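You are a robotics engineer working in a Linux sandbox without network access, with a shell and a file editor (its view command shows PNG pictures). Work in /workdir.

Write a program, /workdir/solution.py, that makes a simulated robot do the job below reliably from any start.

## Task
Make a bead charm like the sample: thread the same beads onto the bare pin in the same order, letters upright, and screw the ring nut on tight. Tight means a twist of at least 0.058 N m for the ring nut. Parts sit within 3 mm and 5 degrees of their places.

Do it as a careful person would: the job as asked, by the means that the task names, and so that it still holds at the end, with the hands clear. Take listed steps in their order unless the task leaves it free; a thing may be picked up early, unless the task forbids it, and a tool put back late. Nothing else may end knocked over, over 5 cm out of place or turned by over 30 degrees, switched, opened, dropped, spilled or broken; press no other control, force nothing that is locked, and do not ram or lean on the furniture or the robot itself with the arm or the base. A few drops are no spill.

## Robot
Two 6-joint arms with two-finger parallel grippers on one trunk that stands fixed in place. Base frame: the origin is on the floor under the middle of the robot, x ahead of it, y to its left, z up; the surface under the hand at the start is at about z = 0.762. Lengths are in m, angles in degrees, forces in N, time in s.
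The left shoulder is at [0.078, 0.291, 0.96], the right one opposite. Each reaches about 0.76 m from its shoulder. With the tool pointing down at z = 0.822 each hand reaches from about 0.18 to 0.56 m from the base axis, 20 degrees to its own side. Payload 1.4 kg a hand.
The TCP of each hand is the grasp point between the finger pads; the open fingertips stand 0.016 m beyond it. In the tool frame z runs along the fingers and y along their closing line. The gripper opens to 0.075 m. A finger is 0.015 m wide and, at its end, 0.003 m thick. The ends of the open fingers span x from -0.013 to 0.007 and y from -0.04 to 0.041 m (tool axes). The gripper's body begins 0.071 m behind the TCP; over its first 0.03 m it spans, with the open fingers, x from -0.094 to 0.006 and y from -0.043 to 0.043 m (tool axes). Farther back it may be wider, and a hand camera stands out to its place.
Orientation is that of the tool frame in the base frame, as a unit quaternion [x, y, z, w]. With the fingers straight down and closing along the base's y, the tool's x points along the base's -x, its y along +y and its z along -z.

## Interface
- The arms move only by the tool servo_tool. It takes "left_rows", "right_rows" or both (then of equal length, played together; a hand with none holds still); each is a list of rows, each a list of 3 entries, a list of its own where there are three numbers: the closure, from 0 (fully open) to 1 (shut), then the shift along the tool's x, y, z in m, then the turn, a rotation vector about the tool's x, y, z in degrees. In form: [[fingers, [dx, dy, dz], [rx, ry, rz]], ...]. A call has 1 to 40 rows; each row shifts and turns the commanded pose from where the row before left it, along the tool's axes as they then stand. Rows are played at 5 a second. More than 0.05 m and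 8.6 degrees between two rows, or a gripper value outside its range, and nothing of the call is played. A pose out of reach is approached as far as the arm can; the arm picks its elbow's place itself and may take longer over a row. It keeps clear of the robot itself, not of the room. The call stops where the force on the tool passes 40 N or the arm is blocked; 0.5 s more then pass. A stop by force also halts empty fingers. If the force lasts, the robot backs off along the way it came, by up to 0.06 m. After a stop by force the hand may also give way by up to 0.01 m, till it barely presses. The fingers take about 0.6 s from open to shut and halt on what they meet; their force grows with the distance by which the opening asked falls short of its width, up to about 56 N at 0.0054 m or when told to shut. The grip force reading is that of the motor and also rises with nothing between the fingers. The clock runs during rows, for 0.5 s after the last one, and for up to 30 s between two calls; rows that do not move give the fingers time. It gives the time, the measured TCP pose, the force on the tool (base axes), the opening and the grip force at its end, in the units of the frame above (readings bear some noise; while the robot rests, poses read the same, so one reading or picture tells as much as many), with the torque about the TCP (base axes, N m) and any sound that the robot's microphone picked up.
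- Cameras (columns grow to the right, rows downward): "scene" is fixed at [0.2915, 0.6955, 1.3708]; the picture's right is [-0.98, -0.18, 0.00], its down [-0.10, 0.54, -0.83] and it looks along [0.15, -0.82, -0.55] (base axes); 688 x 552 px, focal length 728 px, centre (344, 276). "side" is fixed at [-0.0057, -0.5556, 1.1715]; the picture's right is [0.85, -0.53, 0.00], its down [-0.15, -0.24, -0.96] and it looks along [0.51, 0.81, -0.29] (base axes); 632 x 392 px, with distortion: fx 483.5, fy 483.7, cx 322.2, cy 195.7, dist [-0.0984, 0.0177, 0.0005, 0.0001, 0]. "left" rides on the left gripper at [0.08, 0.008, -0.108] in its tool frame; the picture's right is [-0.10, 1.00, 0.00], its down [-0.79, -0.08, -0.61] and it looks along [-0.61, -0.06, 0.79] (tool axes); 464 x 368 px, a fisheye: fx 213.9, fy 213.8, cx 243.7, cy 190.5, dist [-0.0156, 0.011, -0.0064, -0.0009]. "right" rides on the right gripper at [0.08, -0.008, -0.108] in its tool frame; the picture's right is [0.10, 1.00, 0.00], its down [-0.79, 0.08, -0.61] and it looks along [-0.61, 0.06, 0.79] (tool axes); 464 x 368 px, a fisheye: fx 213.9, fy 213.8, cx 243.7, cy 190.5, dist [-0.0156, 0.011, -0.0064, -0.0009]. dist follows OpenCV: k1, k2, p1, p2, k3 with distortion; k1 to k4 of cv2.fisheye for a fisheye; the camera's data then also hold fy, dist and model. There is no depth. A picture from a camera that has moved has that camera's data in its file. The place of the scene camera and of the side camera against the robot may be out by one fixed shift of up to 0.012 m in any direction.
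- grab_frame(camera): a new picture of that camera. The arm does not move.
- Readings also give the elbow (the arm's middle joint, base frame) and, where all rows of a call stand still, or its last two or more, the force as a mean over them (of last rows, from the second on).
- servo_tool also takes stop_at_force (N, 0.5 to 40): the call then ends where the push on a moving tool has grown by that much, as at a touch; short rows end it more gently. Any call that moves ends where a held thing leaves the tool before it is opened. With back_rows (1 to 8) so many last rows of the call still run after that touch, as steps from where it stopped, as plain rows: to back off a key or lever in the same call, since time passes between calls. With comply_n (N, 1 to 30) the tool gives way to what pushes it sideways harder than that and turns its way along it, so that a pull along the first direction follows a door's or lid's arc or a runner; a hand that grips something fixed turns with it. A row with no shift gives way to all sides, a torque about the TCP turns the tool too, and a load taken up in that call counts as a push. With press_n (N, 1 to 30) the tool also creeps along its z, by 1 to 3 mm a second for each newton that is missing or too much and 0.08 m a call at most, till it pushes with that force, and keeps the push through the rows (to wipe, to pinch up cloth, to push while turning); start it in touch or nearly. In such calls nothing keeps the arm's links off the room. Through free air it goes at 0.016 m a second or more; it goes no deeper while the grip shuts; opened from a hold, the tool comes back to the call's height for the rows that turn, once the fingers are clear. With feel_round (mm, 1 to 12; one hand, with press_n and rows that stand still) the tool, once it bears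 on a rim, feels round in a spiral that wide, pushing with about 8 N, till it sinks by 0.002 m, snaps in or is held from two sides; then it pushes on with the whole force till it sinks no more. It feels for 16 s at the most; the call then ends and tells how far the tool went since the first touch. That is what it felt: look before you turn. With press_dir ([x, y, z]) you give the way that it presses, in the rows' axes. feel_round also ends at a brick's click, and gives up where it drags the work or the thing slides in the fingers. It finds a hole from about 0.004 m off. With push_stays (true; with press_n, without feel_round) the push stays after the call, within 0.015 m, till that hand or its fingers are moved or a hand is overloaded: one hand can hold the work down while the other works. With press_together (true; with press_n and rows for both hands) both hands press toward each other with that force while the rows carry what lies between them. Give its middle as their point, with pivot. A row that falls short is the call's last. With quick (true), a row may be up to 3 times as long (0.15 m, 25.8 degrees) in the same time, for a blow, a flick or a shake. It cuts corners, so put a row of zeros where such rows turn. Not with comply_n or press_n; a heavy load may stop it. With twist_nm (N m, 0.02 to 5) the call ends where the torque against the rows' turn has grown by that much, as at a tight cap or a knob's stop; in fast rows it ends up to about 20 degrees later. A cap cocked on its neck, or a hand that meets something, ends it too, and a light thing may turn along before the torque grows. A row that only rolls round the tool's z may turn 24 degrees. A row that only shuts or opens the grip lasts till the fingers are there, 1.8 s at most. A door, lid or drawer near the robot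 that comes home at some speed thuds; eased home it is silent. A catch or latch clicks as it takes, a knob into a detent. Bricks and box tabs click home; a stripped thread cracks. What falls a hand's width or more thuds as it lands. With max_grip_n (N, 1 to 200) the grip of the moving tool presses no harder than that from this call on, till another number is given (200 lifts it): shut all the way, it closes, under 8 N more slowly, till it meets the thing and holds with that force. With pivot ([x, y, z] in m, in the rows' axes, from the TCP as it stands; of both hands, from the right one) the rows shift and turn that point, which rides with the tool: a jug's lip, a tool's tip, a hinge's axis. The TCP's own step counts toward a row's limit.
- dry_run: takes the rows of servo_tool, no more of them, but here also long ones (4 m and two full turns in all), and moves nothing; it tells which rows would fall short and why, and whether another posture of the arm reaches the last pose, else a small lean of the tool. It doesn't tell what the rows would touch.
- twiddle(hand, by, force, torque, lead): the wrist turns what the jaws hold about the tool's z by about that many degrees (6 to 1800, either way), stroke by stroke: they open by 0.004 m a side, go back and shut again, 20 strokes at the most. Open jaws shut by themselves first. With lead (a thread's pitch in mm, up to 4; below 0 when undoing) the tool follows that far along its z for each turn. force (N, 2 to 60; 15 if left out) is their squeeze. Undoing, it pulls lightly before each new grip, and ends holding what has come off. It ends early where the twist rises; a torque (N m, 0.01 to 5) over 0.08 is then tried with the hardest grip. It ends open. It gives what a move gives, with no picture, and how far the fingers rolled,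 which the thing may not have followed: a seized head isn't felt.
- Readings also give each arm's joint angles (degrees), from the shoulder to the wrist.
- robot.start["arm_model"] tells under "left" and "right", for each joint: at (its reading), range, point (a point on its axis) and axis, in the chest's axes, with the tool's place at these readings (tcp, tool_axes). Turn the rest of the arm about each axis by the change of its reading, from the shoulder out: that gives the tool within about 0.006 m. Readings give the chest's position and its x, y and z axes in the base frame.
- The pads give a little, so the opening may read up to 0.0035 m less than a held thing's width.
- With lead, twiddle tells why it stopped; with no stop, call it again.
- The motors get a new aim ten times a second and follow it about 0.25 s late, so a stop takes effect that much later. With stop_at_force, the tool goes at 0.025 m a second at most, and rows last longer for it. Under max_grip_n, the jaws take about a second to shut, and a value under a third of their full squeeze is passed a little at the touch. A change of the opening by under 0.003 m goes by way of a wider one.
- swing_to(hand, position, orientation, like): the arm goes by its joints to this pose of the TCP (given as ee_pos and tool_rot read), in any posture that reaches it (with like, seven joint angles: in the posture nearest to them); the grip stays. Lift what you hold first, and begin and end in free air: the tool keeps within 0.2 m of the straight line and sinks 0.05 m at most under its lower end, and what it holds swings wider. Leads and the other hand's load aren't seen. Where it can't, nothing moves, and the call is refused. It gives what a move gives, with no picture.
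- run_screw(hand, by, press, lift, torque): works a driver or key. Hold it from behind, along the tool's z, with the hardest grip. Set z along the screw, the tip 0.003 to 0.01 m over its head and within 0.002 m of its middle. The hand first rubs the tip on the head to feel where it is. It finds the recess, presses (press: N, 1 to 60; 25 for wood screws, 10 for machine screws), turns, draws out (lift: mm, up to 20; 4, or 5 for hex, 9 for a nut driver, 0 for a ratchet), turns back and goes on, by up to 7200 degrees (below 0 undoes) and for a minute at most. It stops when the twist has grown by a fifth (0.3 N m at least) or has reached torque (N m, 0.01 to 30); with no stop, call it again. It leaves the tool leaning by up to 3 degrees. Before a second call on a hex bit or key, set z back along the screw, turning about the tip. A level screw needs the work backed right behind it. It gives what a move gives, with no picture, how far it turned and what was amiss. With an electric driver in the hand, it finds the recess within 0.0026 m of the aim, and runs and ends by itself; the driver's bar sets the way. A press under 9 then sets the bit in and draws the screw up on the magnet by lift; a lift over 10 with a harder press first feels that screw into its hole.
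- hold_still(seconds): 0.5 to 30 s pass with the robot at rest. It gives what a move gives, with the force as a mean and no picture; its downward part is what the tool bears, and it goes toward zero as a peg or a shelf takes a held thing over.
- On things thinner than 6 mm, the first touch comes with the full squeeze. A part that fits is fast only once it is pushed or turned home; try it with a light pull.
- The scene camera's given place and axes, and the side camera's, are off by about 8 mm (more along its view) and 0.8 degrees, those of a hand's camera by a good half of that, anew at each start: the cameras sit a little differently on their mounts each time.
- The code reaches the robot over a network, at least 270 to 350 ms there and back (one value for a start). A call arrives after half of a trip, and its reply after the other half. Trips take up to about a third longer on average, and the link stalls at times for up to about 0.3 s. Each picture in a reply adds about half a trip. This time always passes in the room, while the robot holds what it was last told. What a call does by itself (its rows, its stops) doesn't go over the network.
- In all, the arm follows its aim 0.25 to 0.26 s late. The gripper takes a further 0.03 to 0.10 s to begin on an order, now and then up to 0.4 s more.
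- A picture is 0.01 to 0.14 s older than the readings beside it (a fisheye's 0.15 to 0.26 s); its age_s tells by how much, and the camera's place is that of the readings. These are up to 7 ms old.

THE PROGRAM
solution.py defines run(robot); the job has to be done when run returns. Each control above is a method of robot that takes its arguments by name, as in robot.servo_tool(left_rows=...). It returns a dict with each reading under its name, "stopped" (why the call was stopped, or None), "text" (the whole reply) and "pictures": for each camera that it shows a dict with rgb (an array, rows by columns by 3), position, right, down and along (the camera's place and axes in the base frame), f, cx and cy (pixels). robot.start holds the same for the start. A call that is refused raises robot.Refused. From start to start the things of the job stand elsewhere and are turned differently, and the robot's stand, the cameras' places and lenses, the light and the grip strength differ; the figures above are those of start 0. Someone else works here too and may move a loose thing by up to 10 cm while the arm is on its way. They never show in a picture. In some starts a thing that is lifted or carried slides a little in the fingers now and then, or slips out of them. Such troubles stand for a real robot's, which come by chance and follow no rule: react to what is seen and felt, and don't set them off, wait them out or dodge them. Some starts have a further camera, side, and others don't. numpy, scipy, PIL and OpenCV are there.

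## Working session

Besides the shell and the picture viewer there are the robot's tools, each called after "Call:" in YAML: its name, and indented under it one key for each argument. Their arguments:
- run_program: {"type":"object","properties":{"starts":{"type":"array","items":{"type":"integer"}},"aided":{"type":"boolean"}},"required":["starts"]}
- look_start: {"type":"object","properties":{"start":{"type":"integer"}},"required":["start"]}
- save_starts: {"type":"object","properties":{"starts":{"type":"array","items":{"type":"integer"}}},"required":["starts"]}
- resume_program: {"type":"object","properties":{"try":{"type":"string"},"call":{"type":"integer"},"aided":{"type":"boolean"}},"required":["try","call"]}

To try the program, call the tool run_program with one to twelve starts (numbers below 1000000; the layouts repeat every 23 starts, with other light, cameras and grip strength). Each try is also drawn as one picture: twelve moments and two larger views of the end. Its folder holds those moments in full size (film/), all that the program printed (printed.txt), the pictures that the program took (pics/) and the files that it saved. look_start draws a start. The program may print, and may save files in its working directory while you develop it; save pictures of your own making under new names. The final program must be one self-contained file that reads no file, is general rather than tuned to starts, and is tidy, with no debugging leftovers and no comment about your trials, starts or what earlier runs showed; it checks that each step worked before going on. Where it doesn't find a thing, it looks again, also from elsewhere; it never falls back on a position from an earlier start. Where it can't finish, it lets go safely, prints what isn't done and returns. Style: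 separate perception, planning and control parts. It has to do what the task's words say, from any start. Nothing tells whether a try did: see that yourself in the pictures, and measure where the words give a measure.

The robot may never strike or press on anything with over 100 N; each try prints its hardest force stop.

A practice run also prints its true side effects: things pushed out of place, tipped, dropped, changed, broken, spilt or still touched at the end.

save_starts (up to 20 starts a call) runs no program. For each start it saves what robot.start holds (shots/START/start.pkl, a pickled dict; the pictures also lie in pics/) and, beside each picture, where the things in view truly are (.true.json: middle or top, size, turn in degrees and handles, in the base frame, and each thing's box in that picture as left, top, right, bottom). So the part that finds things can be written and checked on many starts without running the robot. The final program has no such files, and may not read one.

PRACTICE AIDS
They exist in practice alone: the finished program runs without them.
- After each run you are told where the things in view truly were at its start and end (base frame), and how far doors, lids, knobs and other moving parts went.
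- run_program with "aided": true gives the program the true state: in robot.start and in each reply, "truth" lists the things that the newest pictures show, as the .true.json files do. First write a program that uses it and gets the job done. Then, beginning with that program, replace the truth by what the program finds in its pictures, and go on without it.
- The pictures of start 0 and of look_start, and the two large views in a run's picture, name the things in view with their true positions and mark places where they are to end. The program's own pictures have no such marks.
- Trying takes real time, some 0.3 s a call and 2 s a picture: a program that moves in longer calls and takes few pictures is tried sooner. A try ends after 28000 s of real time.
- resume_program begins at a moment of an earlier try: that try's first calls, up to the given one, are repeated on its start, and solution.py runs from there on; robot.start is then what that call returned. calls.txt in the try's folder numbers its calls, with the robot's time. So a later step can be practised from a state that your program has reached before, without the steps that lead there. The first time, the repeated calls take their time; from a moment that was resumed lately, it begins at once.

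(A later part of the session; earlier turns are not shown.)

```bash
cd /workdir; cat src/24_match.py src/30_gauge.py
```

```text
# ======================================================================================
# Perception: a part's pose, by drawing the part and matching the drawing to a picture
# ======================================================================================

@dataclass(eq=False)
class Match:
    """A fitted pose; `cost` ranks fits in one patch, `gain` is the share of the part's contrast that is explained."""
    kind: Kind
    pose: Pose
    cost: float = np.inf
    gain: float = 0.0
    off_colour: float = 0.0

    @property
    def belief(self):
        return self.gain / (1 + (self.off_colour / 0.3) ** 4)


def by_cost(match):
    return match.cost


def by_odds(match):
    """Like `by_cost`, but slow to believe that a part stands on its head."""
    return match.cost * (1.15 if match.pose.axis[2] < -0.5 and not match.kind.shape.is_round else 1)


def descend(errors, change, steps, rounds):
    """Lessen a sum of squared errors by Gauss-Newton along some steps; gives the change and that sum."""
    now = errors(change)
    for _ in range(rounds):
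        slopes = np.stack([errors(change + one) - now for one in steps], axis=1)
        move = -np.linalg.solve(slopes.T @ slopes, slopes.T @ now) @ steps
        trials = [(errors(change + share * move), change + share * move) for share in (0.5, 1.3, 3)]
        better, moved = min(trials, key=lambda trial: trial[0] @ trial[0])
        settled = better @ better > now @ now - 0.1
        if better @ better < now @ now:
            now, change = better, moved
        if settled:
            break
    return change, now @ now


def picture_axes(view, point):
    """The directions in which a point would move straight right and straight down in the picture."""
    return (shortest_turn(view.pose.axis, point - view.pose.p) @ view.pose.R).T[:2]


def scan_shifts(view, point, reach):
    """Shifts of a point, two pixels apart, within a reach or within a pair of them along the picture's right and down."""
    stride = 2 / view.scale(point)
    marks = np.arange(-(np.max(reach) // stride), np.max(reach) // stride + 1) * stride
    return np.array([shift for shift in product(marks, repeat=2) if norm(np.divide(shift, reach)) <= 1]) @ picture_axes(view, point)


class Patch:
    """The window of a picture in which a part of some hue is sought, with the ground behind the part filled in."""
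    GAMMA, BLUR, INK = 2.2, 1.0, 0.08
    OUTLIER, NOISE = 0.12, 0.3

    def __init__(self, view, centre, radius, hue, core=13.5 * MM, usable=True):
        """The part is taken to lie within the radius, and any pixel within `core` to be part of it."""
        self.view, self.blur, self.unveiled, self.veil = view, self.BLUR, 1.0, 0.0
        middle, size = view.project(centre), radius * view.scale(centre)
        limits = np.array(view.clear.shape[::-1]) - 1
        low, high = (np.clip(middle + side * (size + 6), 0, limits).astype(int) for side in (-1, 1))
        self.window = np.s_[low[1]:high[1] + 1, low[0]:high[0] + 1]
        self.grid = np.dstack(np.mgrid[self.window][::-1]).astype(np.float32)
        self.offsets = np.float32((self.grid - middle) / size)
        self.usable = (view.framed & usable)[self.window]
        self.near = self.usable & (np.linalg.norm(self.offsets, axis=-1) < 1 + 2 / size)
        light = view.rgb[self.window] ** self.GAMMA
        self.exposure = light.mean() + 1
        self.light = light / self.exposure
        likeness = view.likeness(hue, self.window) * self.near * view.clear[self.window]
        self.colour = unit(np.tensordot(likeness ** 2 * np.exp(-3 * np.sum(self.offsets ** 2, axis=-1)), self.light) + 1e-6)
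        like = likeness > 0.5
        if hue in ("black", "white"):
            like &= ~ndimage.binary_propagation(like & grown(~self.near, 1), mask=like)
        own = grown(like, 2) | (np.linalg.norm(self.offsets, axis=-1) * radius < core)
        self._cut_out(ndimage.binary_fill_holes(own), self.near)

    def _cut_out(self, hidden, matched):
        nearest = ndimage.distance_transform_edt(hidden | ~self.usable, return_distances=False, return_indices=True)
        filled = cv2.GaussianBlur(self.light[tuple(nearest)], (0, 0), 0.8)
        self.ground = np.where(hidden[..., None], filled, self.light)[matched]
        self.pixels, self.colours = self.grid[matched], self.light[matched]
        self.weights = (cv2.GaussianBlur(self.light, (0, 0), 1)[matched].mean(1, keepdims=True) + 0.05) ** -0.5 / self.GAMMA
        u, v = self.offsets[matched].T
        self.shading = np.stack([np.ones_like(u), u, v, u * u, u * v, v * v], axis=1)

    def tighten(self, match, margin=2.5):
        """Take the ground from just outside a match's outline."""
        outside = self._outside(match.kind.shape, match.pose, self.grid.reshape(-1, 2)).min(0).reshape(self.near.shape)
        self._cut_out(outside < margin, self.near & (outside < margin + 2))

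    @staticmethod
    def _beyond(polygons, pixels):
        """How far each pixel lies outside each convex polygon, and the polygons' least widths."""
        normals = unit(np.roll(polygons, -1, axis=1) - polygons)[..., ::-1] * (1, -1)
        normals *= np.sign(np.sum((polygons - polygons.mean(1, keepdims=True)) * normals, axis=-1, keepdims=True))
        offsets = np.sum(polygons * normals, axis=-1, keepdims=True)
        widths = (offsets - normals @ polygons.transpose(0, 2, 1)).max(-1).min(-1)
        return (np.float32(normals) @ pixels.T - np.float32(offsets)).max(1), np.float32(widths)[:, None]

    def _outside_hull(self, points, pixels):
        outline = cv2.convexHull(np.float32(self.view.project(points)))
        return self._beyond(outline.reshape(1, -1, 2).astype(float), pixels)[0][0]

    def _outside(self, shape, pose, pixels):
        """How far each pixel lies outside each piece of the shape."""
        distances = [self._outside_hull(pose.apply(piece), pixels) for piece in shape.pieces]
        if shape.wire is not None:
            x, y = np.float32(self.view.project(pose.apply(shape.wire))).T[..., None]
            nearest = np.sqrt(((x - pixels[:, 0]) ** 2 + (y - pixels[:, 1]) ** 2).min(0))
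            distances.append(nearest - WIRE_RADIUS * self.view.scale(pose.p))
        return np.float32(distances)

    def _cover(self, outside):
        x = outside / np.float32(self.blur)
        return 0.5 - 0.5 * np.tanh(x * (0.798 + 0.0357 * x * x))

    def _marks(self, marks, pose):
        """The cover of each of the marks that face the camera."""
        eye, covers = pose.inverse().apply(self.view.pose.p), []
        for normal, polygons in marks:
            if normal @ (eye - polygons[0, 0]) > 0:
                beyond, widths = self._beyond(self.view.project(pose.apply(polygons)), self.pixels)
                covers.append((self._cover(beyond) - self._cover(beyond + widths)).sum(0))
        return covers

    def _paint(self, kind, pose):
        """The part's cover of each pixel, and the picture as the drawing best gives it."""
        outside = self._outside(kind.shape, pose, self.pixels)
        cover, pieces = self._cover(outside.min(0)), self._cover(outside)
        pieces *= cover / (pieces.sum(0) + 1e-6)
        shading = self.shading[:, :3 if kind.shape is CUBE else 6]
        lit = np.column_stack([piece[:, None] * shading for piece in pieces] + self._marks(kind.shape.faces, pose))
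        ink = np.minimum(sum(self._marks(kind.dark_marks, pose), np.zeros_like(cover)), 1)
        layers = np.column_stack([lit * (1 - (1 - self.INK) * ink)[:, None], cover]).astype(float) * self.unveiled
        tints = np.vstack([np.tile(self.colour, (lit.shape[1], 1)), unit(np.ones(3))])
        behind = (1 - cover)[:, None] * self.ground * self.unveiled + self.veil
        weighted = (layers * self.weights ** 2).T
        firmness = np.diag(np.r_[np.full(lit.shape[1], 0.02), 0.3 * cover.sum() + 1])
        amounts = np.linalg.solve(weighted @ layers * (tints @ tints.T) + firmness,
                                  np.sum(weighted @ (self.colours - behind) * tints, axis=1))
        return cover, behind + np.maximum(layers @ (amounts[:, None] * tints), 0)

    def _robust(self, errors):
        errors = errors * self.weights
        return errors * (1 + np.sum(errors ** 2, axis=1, keepdims=True) / self.OUTLIER ** 2) ** -0.25 / self.NOISE

    def misfit(self, kind, pose):
        return self._robust(self.colours - self._paint(kind, pose)[1]).ravel()

    def cost(self, kind, pose):
        return np.sum(self.misfit(kind, pose) ** 2)

    def scan(self, kind, pose, reach):
        return min(map(pose.shifted, scan_shifts(self.view, pose.p, reach)), key=partial(self.cost, kind))

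    def refine(self, kind, guess, shift, tilt, start=None, rounds=6):
        """Fit the pose, taking the guess as good to `shift` along and to `tilt` about its own axes."""
        spread = np.r_[shift * np.ones(3), tilt * np.array([1, 1, not kind.shape.is_round]), 0.1]
        steps = np.diag([0.1 * MM] * 3 + [0.5] * 3 + [0.03])[spread > 0]

        def pose_at(change):
            self.blur = np.clip(self.BLUR + change[6], 0.6, 1.5)
            return guess @ Pose(change[:3], from_rotvec(change[3:6]))

        def errors(change):
            return np.r_[self.misfit(kind, pose_at(change)), change / np.maximum(spread, 1e-9)]

        start = start or guess
        change = np.r_[guess.inverse().apply(start.p), to_rotvec(guess.R.T @ start.R), 0] * (spread > 0)
        change, cost = descend(errors, change, steps, rounds)
        cover = self._paint(kind, pose_at(change))[0] ** 8
        bare = np.sum(self._robust(self.colours - self.ground) ** 2)
        tone = tones_of((self.exposure * cover @ self.colours / (cover.sum() + 1e-6)) ** (1 / self.GAMMA))
        off_colour = norm((tone - self.view.wood_tone - COLOURS[kind.colour])[:2])
        return Match(kind, pose_at(change), cost, 1 - cost / (bare + 1e-6), off_colour)


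class GripPatch(Patch):
    """The window in which a resting camera sees the other hand's fingers and their load before a known backdrop."""
    RADIUS = 27 * MM

    def __init__(self, view, backdrop, centre, kind, opening):
        super().__init__(view, centre, self.RADIUS, HUES[kind.colour])
        self.kind = kind
        self.fingers = (finger_sections(opening, FINGER_Z[:6]) + np.array([0.7, 0.7, -0.5])[:, None, None] * MM * EX).reshape(2, -1, 3)
        gain = np.median(view.rgb[view.clear] / (backdrop.rgb[view.clear] + 0.1), axis=0)
        points = view.pose.apply(view.rays(self.pixels) * norm(centre - view.pose.p))
        self.backdrop = (gain * sample(backdrop.rgb, backdrop.project(points))) ** self.GAMMA / self.exposure

    def _draw_fingers(self, hand):
        """Put the far finger before the backdrop and the near one before everything."""
        fingers = sorted(map(hand.apply, self.fingers), key=lambda points: norm(points[0] - self.view.pose.p))
        near, far = (self._cover(self._outside_hull(points, self.pixels))[:, None] for points in fingers)
        dark = np.median(self.colours[near[:, 0] >= 0.9 * near.max()], axis=0)
        self.ground, self.unveiled, self.veil = self.backdrop + far * (dark - self.backdrop), 1 - near, near * dark

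    def fit(self, hand, inside, ray, reach):
        """The load's pose in the picture and in the hand, where it may have swivelled or sit elsewhere along a ray."""
        axes, handle = picture_axes(self.view, hand.p), inside.apply(self.kind.shape.handle)
        spread = np.array([reach, reach, 2.5 * MM, 0.7 * MM, 0.1, 15])
        steps = np.diag([0.1 * MM] * 4 + [0.03, 0.5])

        def held(change):
            return inside.turned(turn(EY, change[5]), handle).shifted(change[2] * ray)

        def drawn(change):
            self.blur, shifted = np.clip(self.BLUR + change[4], 0.6, 1.5), hand.shifted(change[:2] @ axes)
            self._draw_fingers(shifted)
            return shifted @ held(change).shifted(change[3] * np.cross(EY, ray))

        def errors(change):
            return np.r_[self.misfit(self.kind, drawn(change)), change / spread]

        def best_of(changes):
            return min(changes, key=lambda change: norm(errors(change)))

        change = best_of(np.r_[axes @ shift, np.zeros(4)] for shift in scan_shifts(self.view, hand.p, reach))
        change, cost = descend(errors, best_of(change + slide * steps[2] for slide in range(-60, 61, 20)), steps[:5], 8)
        swivelled, swivelled_cost = descend(errors, best_of(change + swivel * steps[5] for swivel in range(-60, 61, 20)), steps, 6)
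        if abs(swivelled[5]) > 6 and swivelled_cost < 0.7 * cost and self.kind.shape is not ROUND:
            change = swivelled
        return drawn(change), held(change)


def resting_turns(shape):
    """The ways in which a shape may lie, from pairs of a tilt and the period of its heading."""
    ways = {CUBE: ((0, 90), (20, 360), (180, 90), (90, 360)), NUT: ((0, 180), (90, 360)), BARREL: ((0, 1), (90, 180)),
            DISC: ((0, 1), (25, 360), (90, 180)), ROUND: ((0, 1), (45, 360), (90, 180))}[shape]
    stride = 30 if shape in (DISC, ROUND) else 15
    return [turn(UP, azimuth) @ turn(EX, tilt) for tilt, period in ways for azimuth in range(0, period, stride)]


def lookalike_turns(shape):
    """Turns in a shape's own axes that leave its outline much the same."""
    if shape is NUT:
        return list(turn(UP, np.arange(0, 180, 30)))
    return [*turn(EX, (0, 90, 180, 270)), *turn(EY, (90, 270))] if shape in (CUBE, ROUND) else [np.eye(3)]


def stood_up(R):
    """The upright turn that keeps the heading of the most level of a part's axes."""
    return turn(UP, heading(R[:, 0] if abs(R[2, 0]) < 0.7 else R[:, 1]))


def come_to_rest(shape, R):
    """The nearest turn in which a shape rests on level ground."""
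    up = R[2]
    if shape is CUBE:
        resting = np.sign(up) * (np.abs(up) == np.abs(up).max())
    elif abs(up[2]) > (0.85 if shape is ROUND else 0.6):
        resting = np.sign(up[2]) * UP
    else:
        resting = up if shape in (ROUND, DISC) else unit(up * (1, 1, 0))
    return shortest_turn(R @ resting, UP) @ R


def centred_on_hue(view, hue, point):
    """The point, moved across the line of sight to the middle of the nearest patch of the hue."""
    pixel, size = view.project(point), 11 * MM * view.scale(point)
    window = tuple(slice(max(int(middle - 3 * size), 0), max(int(middle + 3 * size), 0)) for middle in pixel[::-1])
    pixels = np.dstack(np.indices(view.clear.shape)[::-1])[window].reshape(-1, 2)
    likeness = (view.likeness(hue, window) * view.clear[window]).ravel()
    for _ in range(6):
        weights = likeness * np.exp(-np.sum((pixels - pixel) ** 2, axis=1) ** 2 / (1.3 * size) ** 4)
        pixel = (weights @ pixels + pixel) / (weights.sum() + 1)
    only_lit_top_shows = hue == "white"
    return view.pose.apply(view.rays(pixel) * norm(point - view.pose.p)) - 3 * MM * UP * only_lit_top_shows


def recognise(view, kinds, near, tries=5):
    """For each of some kinds of one hue its best match, however it lies, to the thing near a point; best first."""
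    hue = HUES[kinds[0].colour]
    centre = centred_on_hue(view, hue, near)
    patch = Patch(view, centre, max(kind.shape.radius for kind in kinds) + 4 * MM, hue)
    drafts = []
    for kind in kinds:
        middle = centre if kind.shape is NUT else patch.scan(kind, Pose(centre), 4.5 * MM).p
        poses = sorted((Pose(middle - R @ kind.shape.centroid, R) for R in resting_turns(kind.shape)), key=partial(patch.cost, kind))
        draft = min((patch.refine(kind, patch.scan(kind, pose, 2.5 * MM), 4 * MM, 15, rounds=3) for pose in poses[:tries]), key=by_cost)
        turned = [Pose(draft.pose.p, draft.pose.R @ R) for R in lookalike_turns(kind.shape)]
        drafts.append([patch.refine(kind, pose, 4 * MM, 15, rounds=2) for pose in turned])
    patch.tighten(min(sum(drafts, []), key=by_cost))
    finals = [[patch.refine(draft.kind, draft.pose, 4 * MM, 15) for draft in sorted(own, key=by_odds)[:3]] for own in drafts]
    return sorted((min(own, key=by_odds) for own in finals), key=lambda match: -match.belief)


def track(view, kind, guess, reach, tilt, turns=(np.eye(3),), usable=True):
    """The best match near a guess, which may be off by any of some turns in its own axes."""
    patch = Patch(view, guess.p, kind.shape.radius + reach + MM, HUES[kind.colour], usable=usable)
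    found = patch.scan(kind, guess, reach)
    drafts = sorted((patch.refine(kind, Pose(found.p, found.R @ R), 3 * MM, tilt, rounds=3) for R in turns), key=by_cost)
    patch.tighten(drafts[0])
    return min((patch.refine(kind, draft.pose, 2 * MM, tilt) for draft in drafts[:3]), key=by_cost)


def on_sight_line(view, point, expected, spread):
    """Of the places that look the same as a point, the likeliest for something expected elsewhere."""
    ray, wanted = (point - view.pose.p) / spread, (expected - view.pose.p) / spread
    return view.pose.p + ray * spread * (ray @ wanted) / (ray @ ray)


def see_held(shot, kind, inside, doubt_turn=False):
    """The pose in the tool's axes of a held part that was last at `inside` and may have slid along the pads."""
    shape, view, reach, closing = kind.shape, shot.view, 8 * MM, shot.hand.R[:, 1]
    last = shot.hand @ inside.shifted(-inside.apply(shape.handle)[1] * EY)
    patch = Patch(view, last.p, shape.radius + reach, HUES[kind.colour], 17 * MM, view.clear)

    def fit(pose):
        centred = pose.shifted(closing * (closing @ (last.p - pose.p)))
        return patch.refine(kind, centred, np.where(np.abs(closing @ pose.R) > 0.7, 0.4, 2) * MM, 0, pose)

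    draft = fit(patch.scan(kind, last, (MM, reach)))
    patch.tighten(draft)
    match = fit(draft.pose)
    if doubt_turn and kind.letter:
        other = min((fit(Pose(match.pose.p, match.pose.R @ R)) for R in lookalike_turns(shape)), key=by_cost)
        match = other if other.cost < 0.8 * match.cost - 3 else match
    if match.gain < 0.45:
        return inside
    handle = on_sight_line(shot.view, match.pose.apply(shape.handle), last.apply(shape.handle), np.array([1, 1, 2.5]))
    return shot.hand.inverse() @ Pose(handle - match.pose.R @ shape.handle, match.pose.R)


@dataclass(eq=False)
class Watch:
    """A resting camera's picture of the pin alone, where it shows the tip, and where the tip is for the working hand."""
    backdrop: View
    tip: np.ndarray
    aim: np.ndarray
    is_full: bool
    knows_height: bool
    has_caught: bool = False

    def _tip_in(self, view):
        """Where the tip shows in a later view: the resting arm creeps, and the pin gives way when it is touched."""
        sideways, half = unit(np.cross(UP, self.tip - view.pose.p)), 13 if self.is_full else 5
        points = self.tip + MM * (np.arange(-half, half + 0.1, 0.5)[:, None, None] * sideways - np.arange(3, 25)[:, None] * UP)
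        shifts = np.arange(-5, 5.01, 0.1)
        before = sample(self.backdrop.rgb, self.backdrop.project(points))
        changes = np.log((sample(view.rgb, view.project(points + MM * shifts[:, None, None, None] * sideways)) + 20) / (before + 20))
        changes -= np.median(changes, axis=1, keepdims=True)
        costs = np.log1p(np.sum(changes ** 2, axis=-1) / 0.1 ** 2).mean((1, 2)) + (shifts / 16) ** 2
        return self.tip + MM * shifts[np.argmin(costs)] * sideways

    def measure(self, view, shot, seen_tip, kind, inside):
        """Renew the aim from this camera's view and from the working hand's shot; gives the load's pose in that hand."""
        view.pose = self.backdrop.pose @ self.backdrop.as_read.inverse() @ view.as_read
        hand = shot.hand.shifted(self.tip - self.aim)
        patch = GripPatch(view, self.backdrop, hand.apply(inside.p), kind, shot.view.opening)
        load, inside = patch.fit(hand, inside, unit((inside.p - shot.arm.mount.p) * (1, 0, 1)), 11 * MM)
        middle = shot.hand.apply(inside.p)
        (right, down), (own_right, own_down) = picture_axes(view, self.tip), picture_axes(shot.view, self.aim)
        watched, seen = load.p - self._tip_in(view), middle - seen_tip
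        right, own_right = (unit(np.cross(UP, np.cross(*axes))) for axes in ((right, down), (own_right, own_down)))
        third, height = (down, down @ watched) if self.knows_height else (own_down, own_down @ seen)
        gap = np.linalg.solve([right, own_right, third], [right @ watched, own_right @ seen, height])
        if not self.knows_height:
            self.tip, self.knows_height = self.tip + watched - gap, True
        self.aim = middle - gap
        return inside


def find_pin_tip(view, expected, reach, headroom=5 * MM):
    """Where the pin ends, near an expected point, and how clearly (0 to 1) its two edges show.

    The picture is resampled in the upright plane through the point, so that the pin is an upright band.
    """
    cell, length = 0.25 * MM, 26 * MM
    if norm(expected - view.pose.p) > 0.35 or unit(view.pose.p - expected)[2] > 0.85:
        return expected, 0.0
    sideways = unit(np.cross(UP, expected - view.pose.p))
    xs, zs = np.arange(-reach - 5 * MM, reach + 5 * MM, cell), np.arange(-reach - length, reach + headroom, cell)
    points = expected + xs[:, None] * sideways + zs[:, None, None] * UP
    pixels = view.project(points)
    strip = np.log(sample(view.rgb, pixels) + 20)
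    pixel = 1 / view.scale(expected) / cell
    across, upward = (np.linalg.norm(ndimage.gaussian_filter(strip, (0.7 * pixel, 0.4 * pixel, 0), order=order), axis=-1) * pixel
                      for order in ((0, 1, 0), (1, 0, 0)))
    across, upward = (view.is_clear(pixels) * slope / (slope + 0.08) for slope in (across, upward))
    half = round(PIN_RADIUS / cell)

    def aside(image, cells):
        return np.roll(image, cells, axis=1), np.roll(image, -cells, axis=1)

    band = np.minimum(*aside(across, half)) - 0.5 * np.minimum(*aside(across, half + round(2.5 * pixel)))
    end = ndimage.uniform_filter1d(upward, half, axis=1) - np.minimum(*aside(upward, 2 * half))
    sums = np.cumsum(band, axis=0)

    def mean_below(distance):
        return (sums - np.roll(sums, round(distance / cell), axis=0)) * cell / distance

    score = mean_below(length) + 0.6 * mean_below(4 * MM) - 0.6 * mean_below(-headroom) + 0.3 * end
    off = np.hypot(xs, zs[:, None]) / reach
    odds = np.exp((score - 0.1 * off ** 2) / 0.15) * (off < 1)
    best = np.unravel_index(np.argmax(odds), odds.shape)
    odds *= np.linalg.norm(points - points[best], axis=-1) < 2.5 * MM
    far_rim = THREAD_RADIUS * np.tan(np.arcsin(unit(view.pose.p - expected)[2]))
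    return np.tensordot(odds, points) / odds.sum() - far_rim * UP, score[best]


# ======================================================================================
# Perception: the arms' true poses and the landmarks' places, from all pictures together
# ======================================================================================

class ArmModel:
    """How a hand's true pose follows from its joint readings.

    The errors are: joint offsets, joint flex under gravity, a turn and a shift of the tool, and a shift of the base.
    """
    SPREAD = np.r_[[2.5] * 6, 0.01, 0.3, 0.4, 0.8, 0.8, 0.8, [0.7] * 3, [1.5 * MM] * 3, MM, MM, 3 * MM]
    PLAY = np.array([0.10, 0.10, 0.12, 0.20, 0.20, 0.25])

    def __init__(self, linkage, mount, slots):
        self.linkage, self.mount, self.slots = linkage, mount, slots
        self.errors = np.zeros(len(self.SPREAD))

    def _bent(self, joints):
        return self.errors[:6] + self.errors[6:12] * self.linkage.gravity_torques(joints)

    def _tool_error(self):
        return Pose(self.errors[15:18], from_rotvec(self.errors[12:15]))

    def chain(self, joints, play=0.0):
        tool, pivots, axes = self.linkage.chain(joints + self._bent(joints) + play)
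        return (tool @ self._tool_error()).shifted(self.errors[18:]), pivots + self.errors[18:], axes

    def hand(self, joints, play=0.0):
        return self.chain(joints, play)[0]

    def joints(self, hand, play=0.0):
        """The readings at which the hand truly has this pose."""
        true = self.linkage.joints(hand.shifted(-self.errors[18:]) @ self._tool_error().inverse()) - play
        return true - self._bent(true - self._bent(true))


@dataclass(eq=False)
class Landmark:
    slots: np.ndarray
    place: np.ndarray
    expected: np.ndarray
    spread: np.ndarray


@dataclass(eq=False)
class Shot:
    """A picture with the readings at which it was taken and what has been recognised in it."""
    arm: ArmModel
    view: View
    joints: np.ndarray
    play: np.ndarray
    sightings: dict = field(default_factory=dict)
    fitted: set = field(default_factory=set)
    key: object = field(default_factory=object)

    @cached_property
    def blobs(self):
        return find_blobs(self.view)

    @property
    def hand(self):
        return self.arm.hand(self.joints, self.play)

    def refresh(self):
        self.view.pose = self.hand @ self.arm.mount
        self.view.hide_hand(self.arm.mount)

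    def sight(self, landmark, point, across, along=np.inf):
        """Note that the landmark shows at this point in the camera's axes, give or take so much."""
        weights = shortest_turn(UP, point).T / np.array([across, across, along])[:, None]
        self.sightings[landmark] = point, weights


class Gauge:
    """Least-squares adjustment of the arms' errors and the landmarks' places."""

    def __init__(self):
        self.size, self.arms, self.landmarks, self.equations = 0, [], [], {}

    def _slots(self, count):
        self.size += count
        return np.arange(self.size - count, self.size)

    def add_arm(self, linkage, mount):
        self.arms.append(ArmModel(linkage, mount, self._slots(len(ArmModel.SPREAD))))
        return self.arms[-1]

    def add_landmark(self, place, spread):
        self.landmarks.append(Landmark(self._slots(3), np.array(place), np.array(place), np.array(spread)))
        return self.landmarks[-1]

    def adjust(self, shots, tolerances=(6, 3, 2)):
        """Work the given shots in anew, doubting sightings that are off by more than so many spreads."""
        for tolerance in tolerances:
            plays = [(shot, self._linearise(shot, tolerance)) for shot in shots]
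            values = self._solve()
            for shot, play in plays:
                shot.play = play(values)
        for shot in shots:
            shot.refresh()

    def _solve(self):
        matrix, vector = np.zeros((self.size, self.size)), np.zeros(self.size)
        for arm in self.arms:
            matrix[arm.slots, arm.slots] = arm.SPREAD ** -2
        for mark in self.landmarks:
            weights = 1 / (mark.spread ** 2 + (mark.place - mark.expected) ** 2 / 2)
            matrix[mark.slots, mark.slots], vector[mark.slots] = weights, weights * mark.expected
        for slots, block, part in self.equations.values():
            matrix[np.ix_(slots, slots)] += block
            vector[slots] += part
        values = np.linalg.solve(matrix, vector)
        for arm in self.arms:
            arm.errors = values[arm.slots]
        for mark in self.landmarks:
            mark.place = values[mark.slots]
        return values

    def _linearise(self, shot, tolerance):
        """Store the shot's normal equations with its joint play eliminated; gives a function for that play."""
        arm, marks = shot.arm, list(shot.sightings)
        if not marks:
            self.equations.pop(shot.key, None)
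            return lambda values: shot.play
        hand, pivots, axes = arm.chain(shot.joints, shot.play)
        camera = hand @ arm.mount
        places = np.array([mark.place for mark in marks])
        points, weights = (np.array(column) for column in zip(*shot.sightings.values()))
        misfit = np.einsum("nij,nj->ni", weights, camera.inverse().apply(places) - points)
        trust = (1 + np.sum(misfit ** 2, axis=1) / tolerance ** 2) ** -0.5
        by_place = weights @ camera.R.T * trust[:, None, None]
        axes, pivots = np.vstack([axes, hand.R.T]), np.vstack([pivots, np.tile(hand.p, (3, 1))])
        by_turn = -np.einsum("nij,nkj->nik", by_place, np.cross(np.radians(axes), places[:, None] - pivots))
        by_play = by_turn[..., :6].reshape(-1, 6)
        slopes = np.hstack([by_play, by_play * arm.linkage.gravity_torques(shot.joints), by_turn[..., 6:].reshape(-1, 3),
                            -(by_place @ hand.R).reshape(-1, 3), -by_place.reshape(-1, 3), block_diag(*by_place)])
        wanted = slopes @ np.r_[arm.errors, places.ravel()] + by_play @ shot.play - (misfit * trust[:, None]).ravel()
        firmness = np.linalg.inv(np.eye(len(wanted)) + (by_play * arm.PLAY ** 2) @ by_play.T)
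        slots = np.concatenate([arm.slots] + [mark.slots for mark in marks])
        self.equations[shot.key] = slots, slopes.T @ firmness @ slopes, slopes.T @ firmness @ wanted
        return lambda values: arm.PLAY ** 2 * (by_play.T @ firmness @ (wanted - slopes @ values[slots]))
```

```bash
cd /workdir; cat src/32_chart.py src/50_control.py
```

```text
# ======================================================================================
# Perception: the table and what stands on it
# ======================================================================================

CHART_CORNER, CHART_CELL, CHART_SIZE = np.array([0.10, -0.50]), 2.5 * MM, (480, 320)


def chart_cells(points):
    return (points[..., :2] - CHART_CORNER) / CHART_CELL


def look_up(chart, points):
    return sample(chart, chart_cells(points))


def chart_points(z):
    rows, columns = np.indices(CHART_SIZE)
    return np.dstack([CHART_CORNER[0] + CHART_CELL * columns, CHART_CORNER[1] + CHART_CELL * rows, np.full(CHART_SIZE, z)])


def distance_to(region):
    """For each cell of the chart the distance to the region, negative inside it."""
    outside, inside = (cv2.distanceTransform(m.astype(np.uint8), cv2.DIST_L2, 5) for m in (~region, region))
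    return CHART_CELL * np.clip(np.where(region, 0.5 - inside, outside - 0.5), -400, 400)


def opened(region, radius):
    """The region without its parts that are too narrow for a disc."""
    return distance_to(distance_to(region) < -radius) < radius


def filled(outline):
    return cv2.fillConvexPoly(np.zeros(CHART_SIZE, np.uint8), np.int32(16 * outline).reshape(-1, 2), 1, shift=4) > 0


def chart_votes(views, ground, z):
    """For each cell, how many views show a kind of ground there, and how many show the cell at all."""
    points, votes, seen = chart_points(z), 0.0, 0.0
    for view in views:
        pixels = view.project(points)
        weight = view.is_clear(pixels) * step((0.6 - np.linalg.norm(points - view.pose.p, axis=-1)) / 0.15)
        votes, seen = votes + weight * sample(view.likeness(ground), pixels), seen + weight
    return votes, seen


def chart_table(views, fixtures):
    """The distances from each cell to the bead board and to the clutter, which is whatever else hides the table."""
    wood, seen = chart_votes(views, "wood", TABLE_Z)
    table = filled(cv2.convexHull(cv2.findNonZero(np.uint8(opened(wood > 0.4 * seen + 0.2, 15 * MM)))))
    unknown = np.all([np.linalg.norm(chart_points(0)[..., :2] - place[:2], axis=-1) > 45 * MM for place in fixtures], axis=0)
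    grey, seen_higher = chart_votes(views, "board", BOARD_Z)
    patches, count = ndimage.label(opened((grey > 0.45 * seen_higher + 0.1) & table & unknown, 8 * MM))
    board = np.zeros(CHART_SIZE, bool)
    if count:
        largest = patches == 1 + np.argmax(np.bincount(patches.ravel())[1:])
        board = filled(cv2.boxPoints(cv2.minAreaRect(cv2.findNonZero(np.uint8(largest)))))
    clutter = opened((wood < np.minimum(0.15 * seen, 0.5) + 0.01) & ~board & unknown, 20 * MM)
    return distance_to(board), distance_to(clutter)


def find_sample(views):
    """The foot of the upright row of coloured beads."""
    cells, votes = chart_points(0)[::2, ::2], 0.0
    for view in views:
        coloured = np.max([view.likeness(hue) for hue in set(HUES.values()) - {"black", "white"}], axis=0) * view.clear
        heights = SAMPLE_FOOT_Z + STACK_LENGTH * np.linspace(0.05, 0.95, 10)
        votes = votes + np.mean([sample(coloured, view.project(cells + z * UP)) for z in heights], axis=0) ** 2
    peaks = ndimage.gaussian_filter(votes, 1) - ndimage.gaussian_filter(votes, 6)
    near = peaks >= 0.7 * peaks.max()
    near = ndimage.label(near)[0]
    near = near == near.flat[np.argmax(peaks)]
    return np.average(cells[near], axis=0, weights=peaks[near]) + SAMPLE_FOOT_Z * UP


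def bead_evidence(views, kind, feet):
    """From -1 to 1, how much the views speak for the bead standing upright on each of the points."""
    shape, total, count = kind.shape, 0.0, 0.0
    heights = shape.height * np.linspace(0.15, 0.85, 5)
    for view in views:
        facing = level(heading(view.pose.p - feet[0]) + np.linspace(-45, 45, 5))
        pixels = view.project(feet[:, None, None] + heights[:, None, None] * UP + 0.46 * shape.width * facing)
        off = (sample(view.tones, pixels) - COLOURS[kind.colour] + 0.15 * UP) * (1, 1, 0.6 if kind.colour in ("black", "white") else 0.15)
        best = np.sort(np.linalg.norm(off, axis=-1), axis=-1)[..., :3].mean(-1)
        weight = view.is_clear(pixels).all(-1) * (view.scale(feet[0]) / 1000) ** 2
        total, count = total + np.sum(weight * np.clip(1 - best / 0.25, -1, 1), axis=1), count + weight.sum(1)
    return total / (count + 0.5)


def stack_evidence(views, kind, foot):
    """How much the views speak for the bead standing within a few millimetres of a point on a pin."""
    return bead_evidence(views, kind, foot + MM * np.arange(-4, 5)[:, None] * UP).max()


def read_stack(views, foot):
    """The beads that fill a pin, from the bottom up, and the evidence for the least certain of them."""
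    slack, length = 4, round(STACK_LENGTH / MM)
    feet = foot + MM * np.arange(-slack, length + slack + 2)[:, None] * UP
    evidence = {kind: bead_evidence(views, kind, feet) for kind in BEADS}
    readings = []
    for start in range(2 * slack + 1):
        stacks = {0: (0.0, [], 1.0)}
        for filled_to, kind in product(range(length), BEADS):
            if filled_to in stacks:
                (score, kinds, weakest), height = stacks[filled_to], round(kind.shape.height / MM)
                value = evidence[kind][start + filled_to]
                longer = score + height * value, kinds + [kind], min(weakest, value)
                stacks[filled_to + height] = max(stacks.get(filled_to + height, longer), longer, key=itemgetter(0))
        readings += [stack for filled_to, stack in stacks.items() if abs(filled_to - length) <= 1]
    return max(readings, key=itemgetter(0))[1:]


@dataclass(eq=False)
class Thing:
    """A loose part, or the pin's gold collar; its landmark is the middle of what shows of it."""
    hue: str
    mark: Landmark
    kind: Kind = None
    R: np.ndarray = field(default_factory=lambda: np.eye(3))
    belief: float = 0.0

    @property
    def pose(self):
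        return Pose(self.mark.place - self.R @ self.kind.shape.centroid, self.R)


class Scene:
    """What the pictures so far tell about the things on the table."""
    BEAD_Z = TABLE_Z + 11 * MM

    def __init__(self):
        self.gauge, self.things, self.stack = Gauge(), [], []
        self.collar = self.tip = self.sample = self.board = self.clutter = self.nut_height = None

    @property
    def stack_top(self):
        return np.r_[self.tip.place[:2], PIN_FOOT_Z + sum(kind.shape.height for kind in self.stack)]

    def ground(self, point):
        return BOARD_Z if self.board is not None and look_up(self.board, point) < 0 else TABLE_Z

    def find(self, kind):
        return max((thing for thing in self.things if thing.kind is kind), key=lambda thing: thing.belief, default=None)

    def take_in(self, shots, gates=(2.5, 1.2)):
        """Find the known things among the shots' blobs, within ever fewer degrees, and adjust to them."""
        for gate in gates:
            for shot, thing in product(shots, self.things + [self.collar] * bool(self.collar)):
                if thing not in shot.fitted:
                    self._sight_blob(shot, thing, gate)
            self.gauge.adjust(shots, (4 * gate, 2 * gate))

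    @staticmethod
    def _sight_blob(shot, thing, gate):
        point = shot.view.pose.inverse().apply(thing.mark.place)
        blobs = [blob for blob in shot.blobs if blob.hue == thing.hue and blob.is_bead_sized(norm(point))]
        nearest = min(blobs, key=lambda blob: angle_between(blob.ray, point), default=None)
        shot.sightings.pop(thing.mark, None)
        if nearest and angle_between(nearest.ray, point) < gate:
            nearest.explained = True
            shows_in_part = thing.hue == "white" or thing.kind is RING_NUT or (thing.hue == "warm" and not thing.kind)
            shot.sight(thing.mark, nearest.ray * norm(point), (4 if shows_in_part else 1) * max(0.8 * MM, 0.003 * norm(point)))

    @staticmethod
    def _sight_match(shot, thing, match):
        seen = shot.view.pose.inverse().apply(match.pose.apply(match.kind.shape.centroid))
        doubt = 2 if match.kind is RING_NUT else 1
        shot.sight(thing.mark, seen, doubt * 0.0025 * norm(seen), doubt * 0.15 * norm(seen) ** 2)
        shot.fitted.add(thing)

    def add_thing(self, hue, place):
        self.things.append(Thing(hue, self.gauge.add_landmark(place, (0.05, 0.05, 3 * MM))))
        return self.things[-1]

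    def note_put_down(self, kind, pose):
        thing = self.add_thing(HUES[kind.colour], pose.apply(kind.shape.centroid))
        thing.kind, thing.belief = kind, 1.0
        self._set_turn(thing, come_to_rest(kind.shape, pose.R))

    def _may_lean(self, thing):
        """Whether something is near enough to prop the thing up."""
        place = thing.mark.place
        others = [(other.mark.place, 27 * MM) for other in self.things if other is not thing]
        others += [(self.tip.place, 50 * MM), (self.sample, 65 * MM)]
        return -5 * MM < look_up(self.board, place) < 17 * MM or any(norm((place - at)[:2]) < reach for at, reach in others)

    def _set_turn(self, thing, R):
        """Note how a thing lies, and so at what height its middle is."""
        shape, mark = thing.kind.shape, thing.mark
        resting = come_to_rest(shape, R)
        is_level = not self._may_lean(thing) or norm(to_rotvec(resting @ R.T)) < (30 if shape is NUT else 9)
        thing.R = resting if is_level else R
        ground = self.ground(mark.place) if is_level else TABLE_Z
        mark.expected[2] = ground + shape.depth(thing.R) + thing.R[2] @ shape.centroid
        mark.spread[2] = (0.5 if is_level else 1.5) * MM

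    def _identify(self, thing, shots):
        """Tell a thing's kind from the nearest shots that show it, or forget it if it is no part at all."""
        kinds, shots = kinds_of(thing.hue), [shot for shot in shots if thing.mark in shot.sightings]
        nearest = sorted(shots, key=lambda shot: norm(shot.view.pose.p - thing.mark.place))[:3 if len(kinds) > 1 else 2]
        matches = [{match.kind: match for match in recognise(shot.view, kinds, thing.mark.place, 3)} for shot in nearest]
        beliefs = {kind: np.mean([found[kind].belief for found in matches] or [0]) for kind in kinds}
        thing.kind = max(kinds, key=beliefs.get)
        thing.belief = beliefs[thing.kind] * min(1, 0.4 + 0.1 * len(shots))
        if beliefs[thing.kind] < 0.3:
            self.things.remove(thing)
            return
        for shot, found in zip(nearest, matches):
            self._sight_match(shot, thing, found[thing.kind])
        self._set_turn(thing, stood_up(matches[0][thing.kind].pose.R))
        thing.mark.spread[2] = 2 * MM

    def inspect(self, shot, thing):
        """Tell anew from a near shot what a thing is and how it lies; it is forgotten if it has gone."""
        match, place = recognise(shot.view, kinds_of(thing.hue), thing.mark.place)[0], thing.mark.place
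        seen = match.pose.apply(match.kind.shape.centroid)
        shot.sightings.pop(thing.mark, None)
        if match.belief < 0.35 or norm(on_sight_line(shot.view, seen, place, 1) - place) > 9 * MM or norm(seen - place) > 25 * MM:
            self.things.remove(thing)
            return
        thing.kind, thing.belief, thing.mark = match.kind, match.belief, self.gauge.add_landmark(place, np.full(3, 2 * MM))
        self._set_turn(thing, match.pose.R)
        self._sight_match(shot, thing, match)
        self.gauge.adjust([shot])

    def follow_up(self, shot, thing):
        """Refine a thing's pose from a further shot; False if it isn't where it was."""
        match = track(shot.view, thing.kind, thing.pose, 6 * MM, 10)
        if match.belief < 0.3:
            return False
        self._set_turn(thing, thing.pose.toward(match.pose, 0.6).R)
        self._sight_match(shot, thing, match)
        self.gauge.adjust([shot], (20, 10, 5))
        return True

    def _is_on_a_pin(self, shot, blob):
        """Whether the blob may belong to the sample or to what is threaded on the pin."""
        feet = [self.sample] * (self.sample is not None) + ([self.tip.place] if self.tip else [])
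        points = [np.r_[foot[:2], z] for foot in feet for z in np.arange(COLLAR_Z, PIN_TIP_Z + 0.035, 4 * MM)]
        return any(norm(np.cross(point, blob.ray)) < 11 * MM for point in shot.view.pose.inverse().apply(np.reshape(points, (-1, 3))))

    def _clusters(self, shots, wanted, z, radius, support):
        """Hues and places on which the wanted blobs of at least so many shots agree, best supported first."""
        found = []
        for shot, blob in ((shot, blob) for shot in shots for blob in shot.blobs if wanted(blob)):
            place = shot.view.at_height(blob.ray, z)
            distance = norm(place - shot.view.pose.p)
            if blob.is_bead_sized(distance) and shot.view.pose.p[2] - z > 0.33 * distance and not self._is_on_a_pin(shot, blob):
                found.append((shot, blob.hue, place))
        while found:
            groups = [{other[0]: other for other in found if other[1] == hue and norm(other[2] - place) < radius}
                      for _, hue, place in found]
            group = list(max(groups, key=len).values())
            if len(group) < support:
                return
            hue, place = group[0][1], np.median([member[2] for member in group], axis=0)
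            found = [other for other in found if other[1] != hue or norm(other[2] - place) > 1.6 * radius]
            yield hue, place

    def _is_vacant(self, place, things):
        """Whether a loose part could lie there beside these things."""
        return (look_up(self.clutter, place) > 0 and all(norm(place - thing.mark.place) > 14 * MM for thing in things)
                and norm((place - self.sample)[:2]) > 35 * MM and norm((place - self.tip.place)[:2]) > 30 * MM)

    def discover(self, shots, support, hues=HUES.values()):
        """Add the things that so many of the shots show and that are not yet known."""
        def is_new(blob):
            return blob.hue in hues and blob.alone > 0.3 and not blob.explained

        for hue, place in self._clusters(shots, is_new, self.BEAD_Z, 8 * MM, support):
            if self._is_vacant(place, [thing for thing in self.things if thing.hue == hue]):
                thing = self.add_thing(hue, place)
                for shot in shots:
                    self._sight_blob(shot, thing, 2.5)
        self.take_in(shots)
        for thing in [thing for thing in self.things if not thing.kind]:
            self._identify(thing, shots)
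        self.take_in(shots)
        ranked, self.things = sorted(self.things, key=lambda thing: -thing.belief), []
        for thing in ranked:
            if self._is_vacant(thing.mark.place, [other for other in self.things if other.hue == thing.hue]):
                self.things.append(thing)

    def survey(self, shots):
        """Calibrate the arms on the beads that are alone in their hue, then find all the rest; False without a pin."""
        views = [shot.view for shot in shots]
        for hue in sorted(set(HUES.values()) - {"black"} - {thing.hue for thing in self.things}):
            clusters = self._clusters(shots, lambda blob: blob.hue == hue and blob.alone > 0.7, self.BEAD_Z, 0.05, 3)
            for _, place in islice(clusters, int(len(kinds_of(hue)) == 1)):
                self.add_thing(hue, place)
        self.take_in(shots, (12, 6, 3, 1.5))
        self.sample = find_sample(views)
        collars = [place for _, place in self._clusters(shots, lambda blob: blob.hue == "warm", COLLAR_Z, 10 * MM, 2)]
        evidence = [sum(max(find_pin_tip(view, np.r_[place[:2], PIN_TIP_Z], 12 * MM)[1] - 0.6, 0) for view in views)
                    for place in collars]
        if max(evidence, default=0) < 0.4:
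            return False
        collar = collars[np.argmax(evidence)]
        self.tip = self.gauge.add_landmark(np.r_[collar[:2], PIN_TIP_Z], (5 * MM, 5 * MM, 0.01 * MM))
        self.collar = Thing("warm", self.gauge.add_landmark(collar, (0.05, 0.05, 2 * MM)))
        for reach in (12 * MM, 5 * MM):
            for shot in shots:
                self.sight_tip(shot, reach)
            self.take_in(shots)
        for _ in range(2):
            self.board, self.clutter = chart_table(views, (self.sample, self.tip.place))
            self.discover(shots, 2)
            self.sample = find_sample(views)
        return True

    @property
    def is_full(self):
        return bool(self.stack) and self.stack_top[2] > PIN_TIP_Z - 18 * MM

    def see_tip(self, view, expected, reach):
        """Where the pin's free end shows near a point, by way of the top bead once the pin is full, or None."""
        if not self.is_full:
            point, clarity = find_pin_tip(view, expected, reach)
            return point if clarity > 0.65 else None
        top = self.stack[-1]
        middle = expected + top.shape.foot + (self.stack_top[2] - PIN_TIP_Z) * UP
        turns = turn(UP, (0,) if top.shape.is_round else (0, 22, 45, 68))
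        tilt = 1 if top.shape.is_round else 8
        match = track(view, top, Pose(middle), reach, tilt, turns)
        if match.belief < 0.35:
            return None
        match = track(view, top, match.pose, 3 * MM, tilt, usable=view.above(match.pose.apply(0.6 * top.shape.foot)))
        return on_sight_line(view, match.pose.p, middle, 1) + expected - middle

    def sight_tip(self, shot, reach):
        """Note where a shot shows the pin's tip; tells whether it does."""
        point = self.see_tip(shot.view, self.tip.place, reach)
        shot.sightings.pop(self.tip, None)
        if point is not None:
            seen = shot.view.pose.inverse().apply(point)
            shot.sight(self.tip, seen, 0.002 * norm(seen))
        return point is not None

    def has_caught(self, view, foot):
        """Whether the top bead is as close under the nut's foot as it is once the nut has caught the thread."""
        expected = foot + NUT_ENTRY * UP
        tip = self.see_tip(view, expected, 3 * MM)
        return tip is not None and tip[2] > expected[2] - 1.9 * MM

    def see_nut(self, shot, azimuths):
        """The azimuth, near one of some, of the ring of the nut on the pin, or None if it doesn't show; its height is noted."""
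        middle = np.r_[self.tip.place[:2], self.nut_height]
        match = track(shot.view, RING_NUT, Pose(middle, turn(UP, azimuths[0])), 4 * MM, 6, turn(UP, azimuths - azimuths[0]))
        if match.belief < 0.25:
            return None
        self.nut_height += 0.6 * (on_sight_line(shot.view, match.pose.p, middle, np.array([1, 1, 10]))[2] - self.nut_height)
        return heading(match.pose.R[:, 0])


# ======================================================================================
# Control
# ======================================================================================

def read_pose(reply, side):
    return Pose(np.array(reply[f"{side}_ee_pos"]), Rotation.from_quat(reply[f"{side}_tool_rot"]).as_matrix())


class Setback(Exception):
    """A step has failed in a way that a new attempt may mend."""


@dataclass(eq=False)
class Load:
    """A part in a hand: its pose in the tool's axes and the grasp that took it."""
    kind: Kind
    inside: Pose
    grasp: Grasp

    @property
    def foot(self):
        return self.inside.apply(self.kind.shape.foot)

    @property
    def ball(self):
        return np.r_[self.inside.p, self.kind.shape.radius]


class Hand:
    """Moves one hand to true poses, making up for the arm's errors and for the friction in its joints."""
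    FRICTION = np.array([0.17, 0.8, 0.55, 0.85, 0.45, 0.3])
    SLACK = np.array([0.12, 0.7, 0.3, 0.6, 0.3, 0.2])
    ROW_SHIFT, ROW_TURN, CALL_ROWS = 0.04, 7.0, 40
    TOUCH = 5.5

    def __init__(self, robot, side, gauge):
        self.robot, self.side, self.gauge = robot, side, gauge
        start = robot.start
        self.linkage = Linkage(np.array(start["chest position"]) + (0.06, 0.3 * SIDES[side], 0))
        camera = View(start["pictures"][side], FULL_OPENING).pose
        self.model = gauge.add_arm(self.linkage, read_pose(start, side).inverse() @ camera)
        self.reply = start
        self.joints = self.linkage.joints(read_pose(start, side))
        self.lead = np.zeros(6)
        self.play = np.zeros(6)
        self.closure = 0.0
        self.load = None

    @property
    def pose(self):
        return self.model.hand(self.joints, self.play)

    @property
    def opening(self):
        return self.reply[f"{self.side}_opening"]

    @property
    def holds(self):
        """Whether the fingers stand as far apart as their load is wide."""
        shape, grasp = self.load.kind.shape, self.load.grasp
        least = shape.width - 4.5 * MM if grasp.is_square and shape is not NUT else 2 * MM
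        return least < self.opening < grasp.width + (3 if grasp.is_square else 5) * MM

    @property
    def bears_down(self):
        """Whether the hand presses on something under it."""
        return self.reply[f"{self.side}_contact_force"][2] > self.TOUCH

    def _note(self, reply, commanded, may_press):
        """Take in a reply; `lead` is how far each joint's command stands ahead of it, leaving out the sag."""
        joints = self.linkage.joints(read_pose(reply, self.side))
        self.play = self.play * np.exp(-(joints - self.joints) ** 2 / 15 ** 2)
        self.reply, self.joints = reply, joints
        most = np.inf if may_press else self.FRICTION
        self.lead = np.clip(commanded - joints, -most, most) * (not reply["stopped"])

    def _steps(self, commands):
        """The shifts and turns from each joint command to the next, and their lengths in rows."""
        poses = self.linkage.tool(commands)
        steps = poses[:-1].inverse() @ poses[1:]
        turns = to_rotvec(steps.R)
        return steps.p, turns, np.maximum(np.linalg.norm(steps.p, axis=1) / self.ROW_SHIFT,
                                          np.linalg.norm(turns, axis=1) / self.ROW_TURN)

    def _play(self, commands, may_press=False, **options):
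        """Send joint commands, one to a row where they fit; gives why the arm stopped early, or None."""
        commands = np.vstack([self.joints + self.lead, commands])
        splits = (self._steps(commands)[2] / 1.15).astype(int) + 1
        commands = np.vstack([commands[0]] + [np.linspace(a, b, n + 1)[1:] for a, b, n in zip(commands, commands[1:], splits)])
        for first in range(0, len(commands) - 1, self.CALL_ROWS):
            chunk = commands[first:first + self.CALL_ROWS + 1]
            rows = [[self.closure, shift.tolist(), rotation.tolist()] for shift, rotation, _ in zip(*self._steps(chunk))]
            reply = self.robot.servo_tool(**{f"{self.side}_rows": rows}, **options)
            self._note(reply, chunk[-1], may_press)
            if reply["stopped"]:
                return reply["stopped"]
        return None

    def follow(self, path, speed=1.0, **options):
        """Run through a dense path of joint readings, easing in and out."""
        path = np.vstack([self.joints, np.clip(path, *(Linkage.LIMITS + (1.5, -1.5)).T)])
        along = np.r_[0, np.cumsum(self._steps(path)[2] / speed + 1e-9)]
        ramp = [share for share in (0.15, 0.5) if along[-1] > 4 * share]
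        shares = np.r_[ramp[1:], np.ones(max(int(np.ceil(along[-1] - sum(ramp + ramp[1:]))), 1)), ramp[::-1]]
        marks = np.r_[0, np.cumsum(shares)] * along[-1] / shares.sum()
        aims = np.column_stack([np.interp(marks, along, column) for column in path.T])
        leads, anchor = [self.lead], aims[0]
        for aim in aims[1:]:
            moved = np.abs(aim - anchor) > 0.15
            leads.append(np.where(moved, np.sign(aim - anchor) * self.FRICTION, leads[-1]))
            anchor = np.where(moved, aim, anchor)
        return self._play((aims + leads)[1:], **options)

    def travel(self, waypoints, **options):
        """Go through waypoints given as joint readings."""
        corners = np.vstack([self.joints, waypoints])
        return self.follow(np.vstack([np.linspace(a, b, 20)[1:] for a, b in zip(corners, corners[1:])]), **options)

    def move(self, target, **options):
        """Take the hand to a true pose along a straight line."""
        line = self.pose.toward(target, np.linspace(0, 1, 12)[1:])
        return self.follow(self.model.joints(line, self.play), **options)

    def step_joints(self, change, rows=1, **options):
        """Turn some joints a little and leave the others at rest in their friction."""
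        slack = self.SLACK * np.sign(change)
        lead = np.where(change * (self.lead - slack) < 0, slack, self.lead)
        return self._play(self.joints + lead + np.linspace(0, change, rows + 1)[1:], **options)

    def nudge(self, point, target, across, along, tries=7):
        """Bring a point that rides with the hand near a target, using as few of the three big joints as will do."""
        weights = 1 / np.array([across, across, along])
        for left in range(tries, -1, -1):
            hand, pivots, axes = self.model.chain(self.joints, self.play)
            error = (target - hand.apply(point)) * weights
            arrived = norm(error[:2]) < 1 and abs(error[2]) < 1
            if arrived or not left or self.bears_down:
                return arrived
            slopes = (np.cross(np.radians(axes), hand.apply(point) - pivots) * weights).T
            choices = [np.linalg.pinv(slopes * (used + (0, 0, 0))) @ error for used in product((0, 1), repeat=3) if any(used)]
            change = min(choices, key=lambda c: norm(slopes @ c - error) ** 2 + 0.3 * np.sum(np.abs(c) > 1e-6))
            self.step_joints(change.round(6))

    def ease_off(self):
        """Stop pressing on what is under the hand."""
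        for _ in range(4):
            if self.bears_down:
                self.step_joints(-0.05 * np.eye(6)[1])

    def rise(self, by):
        """Raise or lower the hand by the shoulder alone, which keeps it on a smooth line."""
        angle = np.degrees(by / norm((self.pose.p - self.linkage.base)[:2]))
        return self.step_joints(-angle * np.eye(6)[1], 3, may_press=by < 0)

    def aim_fingers(self, opening):
        """Have the fingers go to an opening during the next move."""
        self.closure = float(np.clip(1 - opening / FULL_OPENING, 0, 1))

    def set_fingers(self, opening, rows=4, **options):
        self.aim_fingers(opening)
        self._play([self.joints + self.lead] * rows, **options)

    def shoot(self):
        view = View(self.robot.grab_frame(camera=self.side)["pictures"][self.side], self.opening)
        shot = Shot(self.model, view, self.joints, self.play)
        shot.refresh()
        return shot
```

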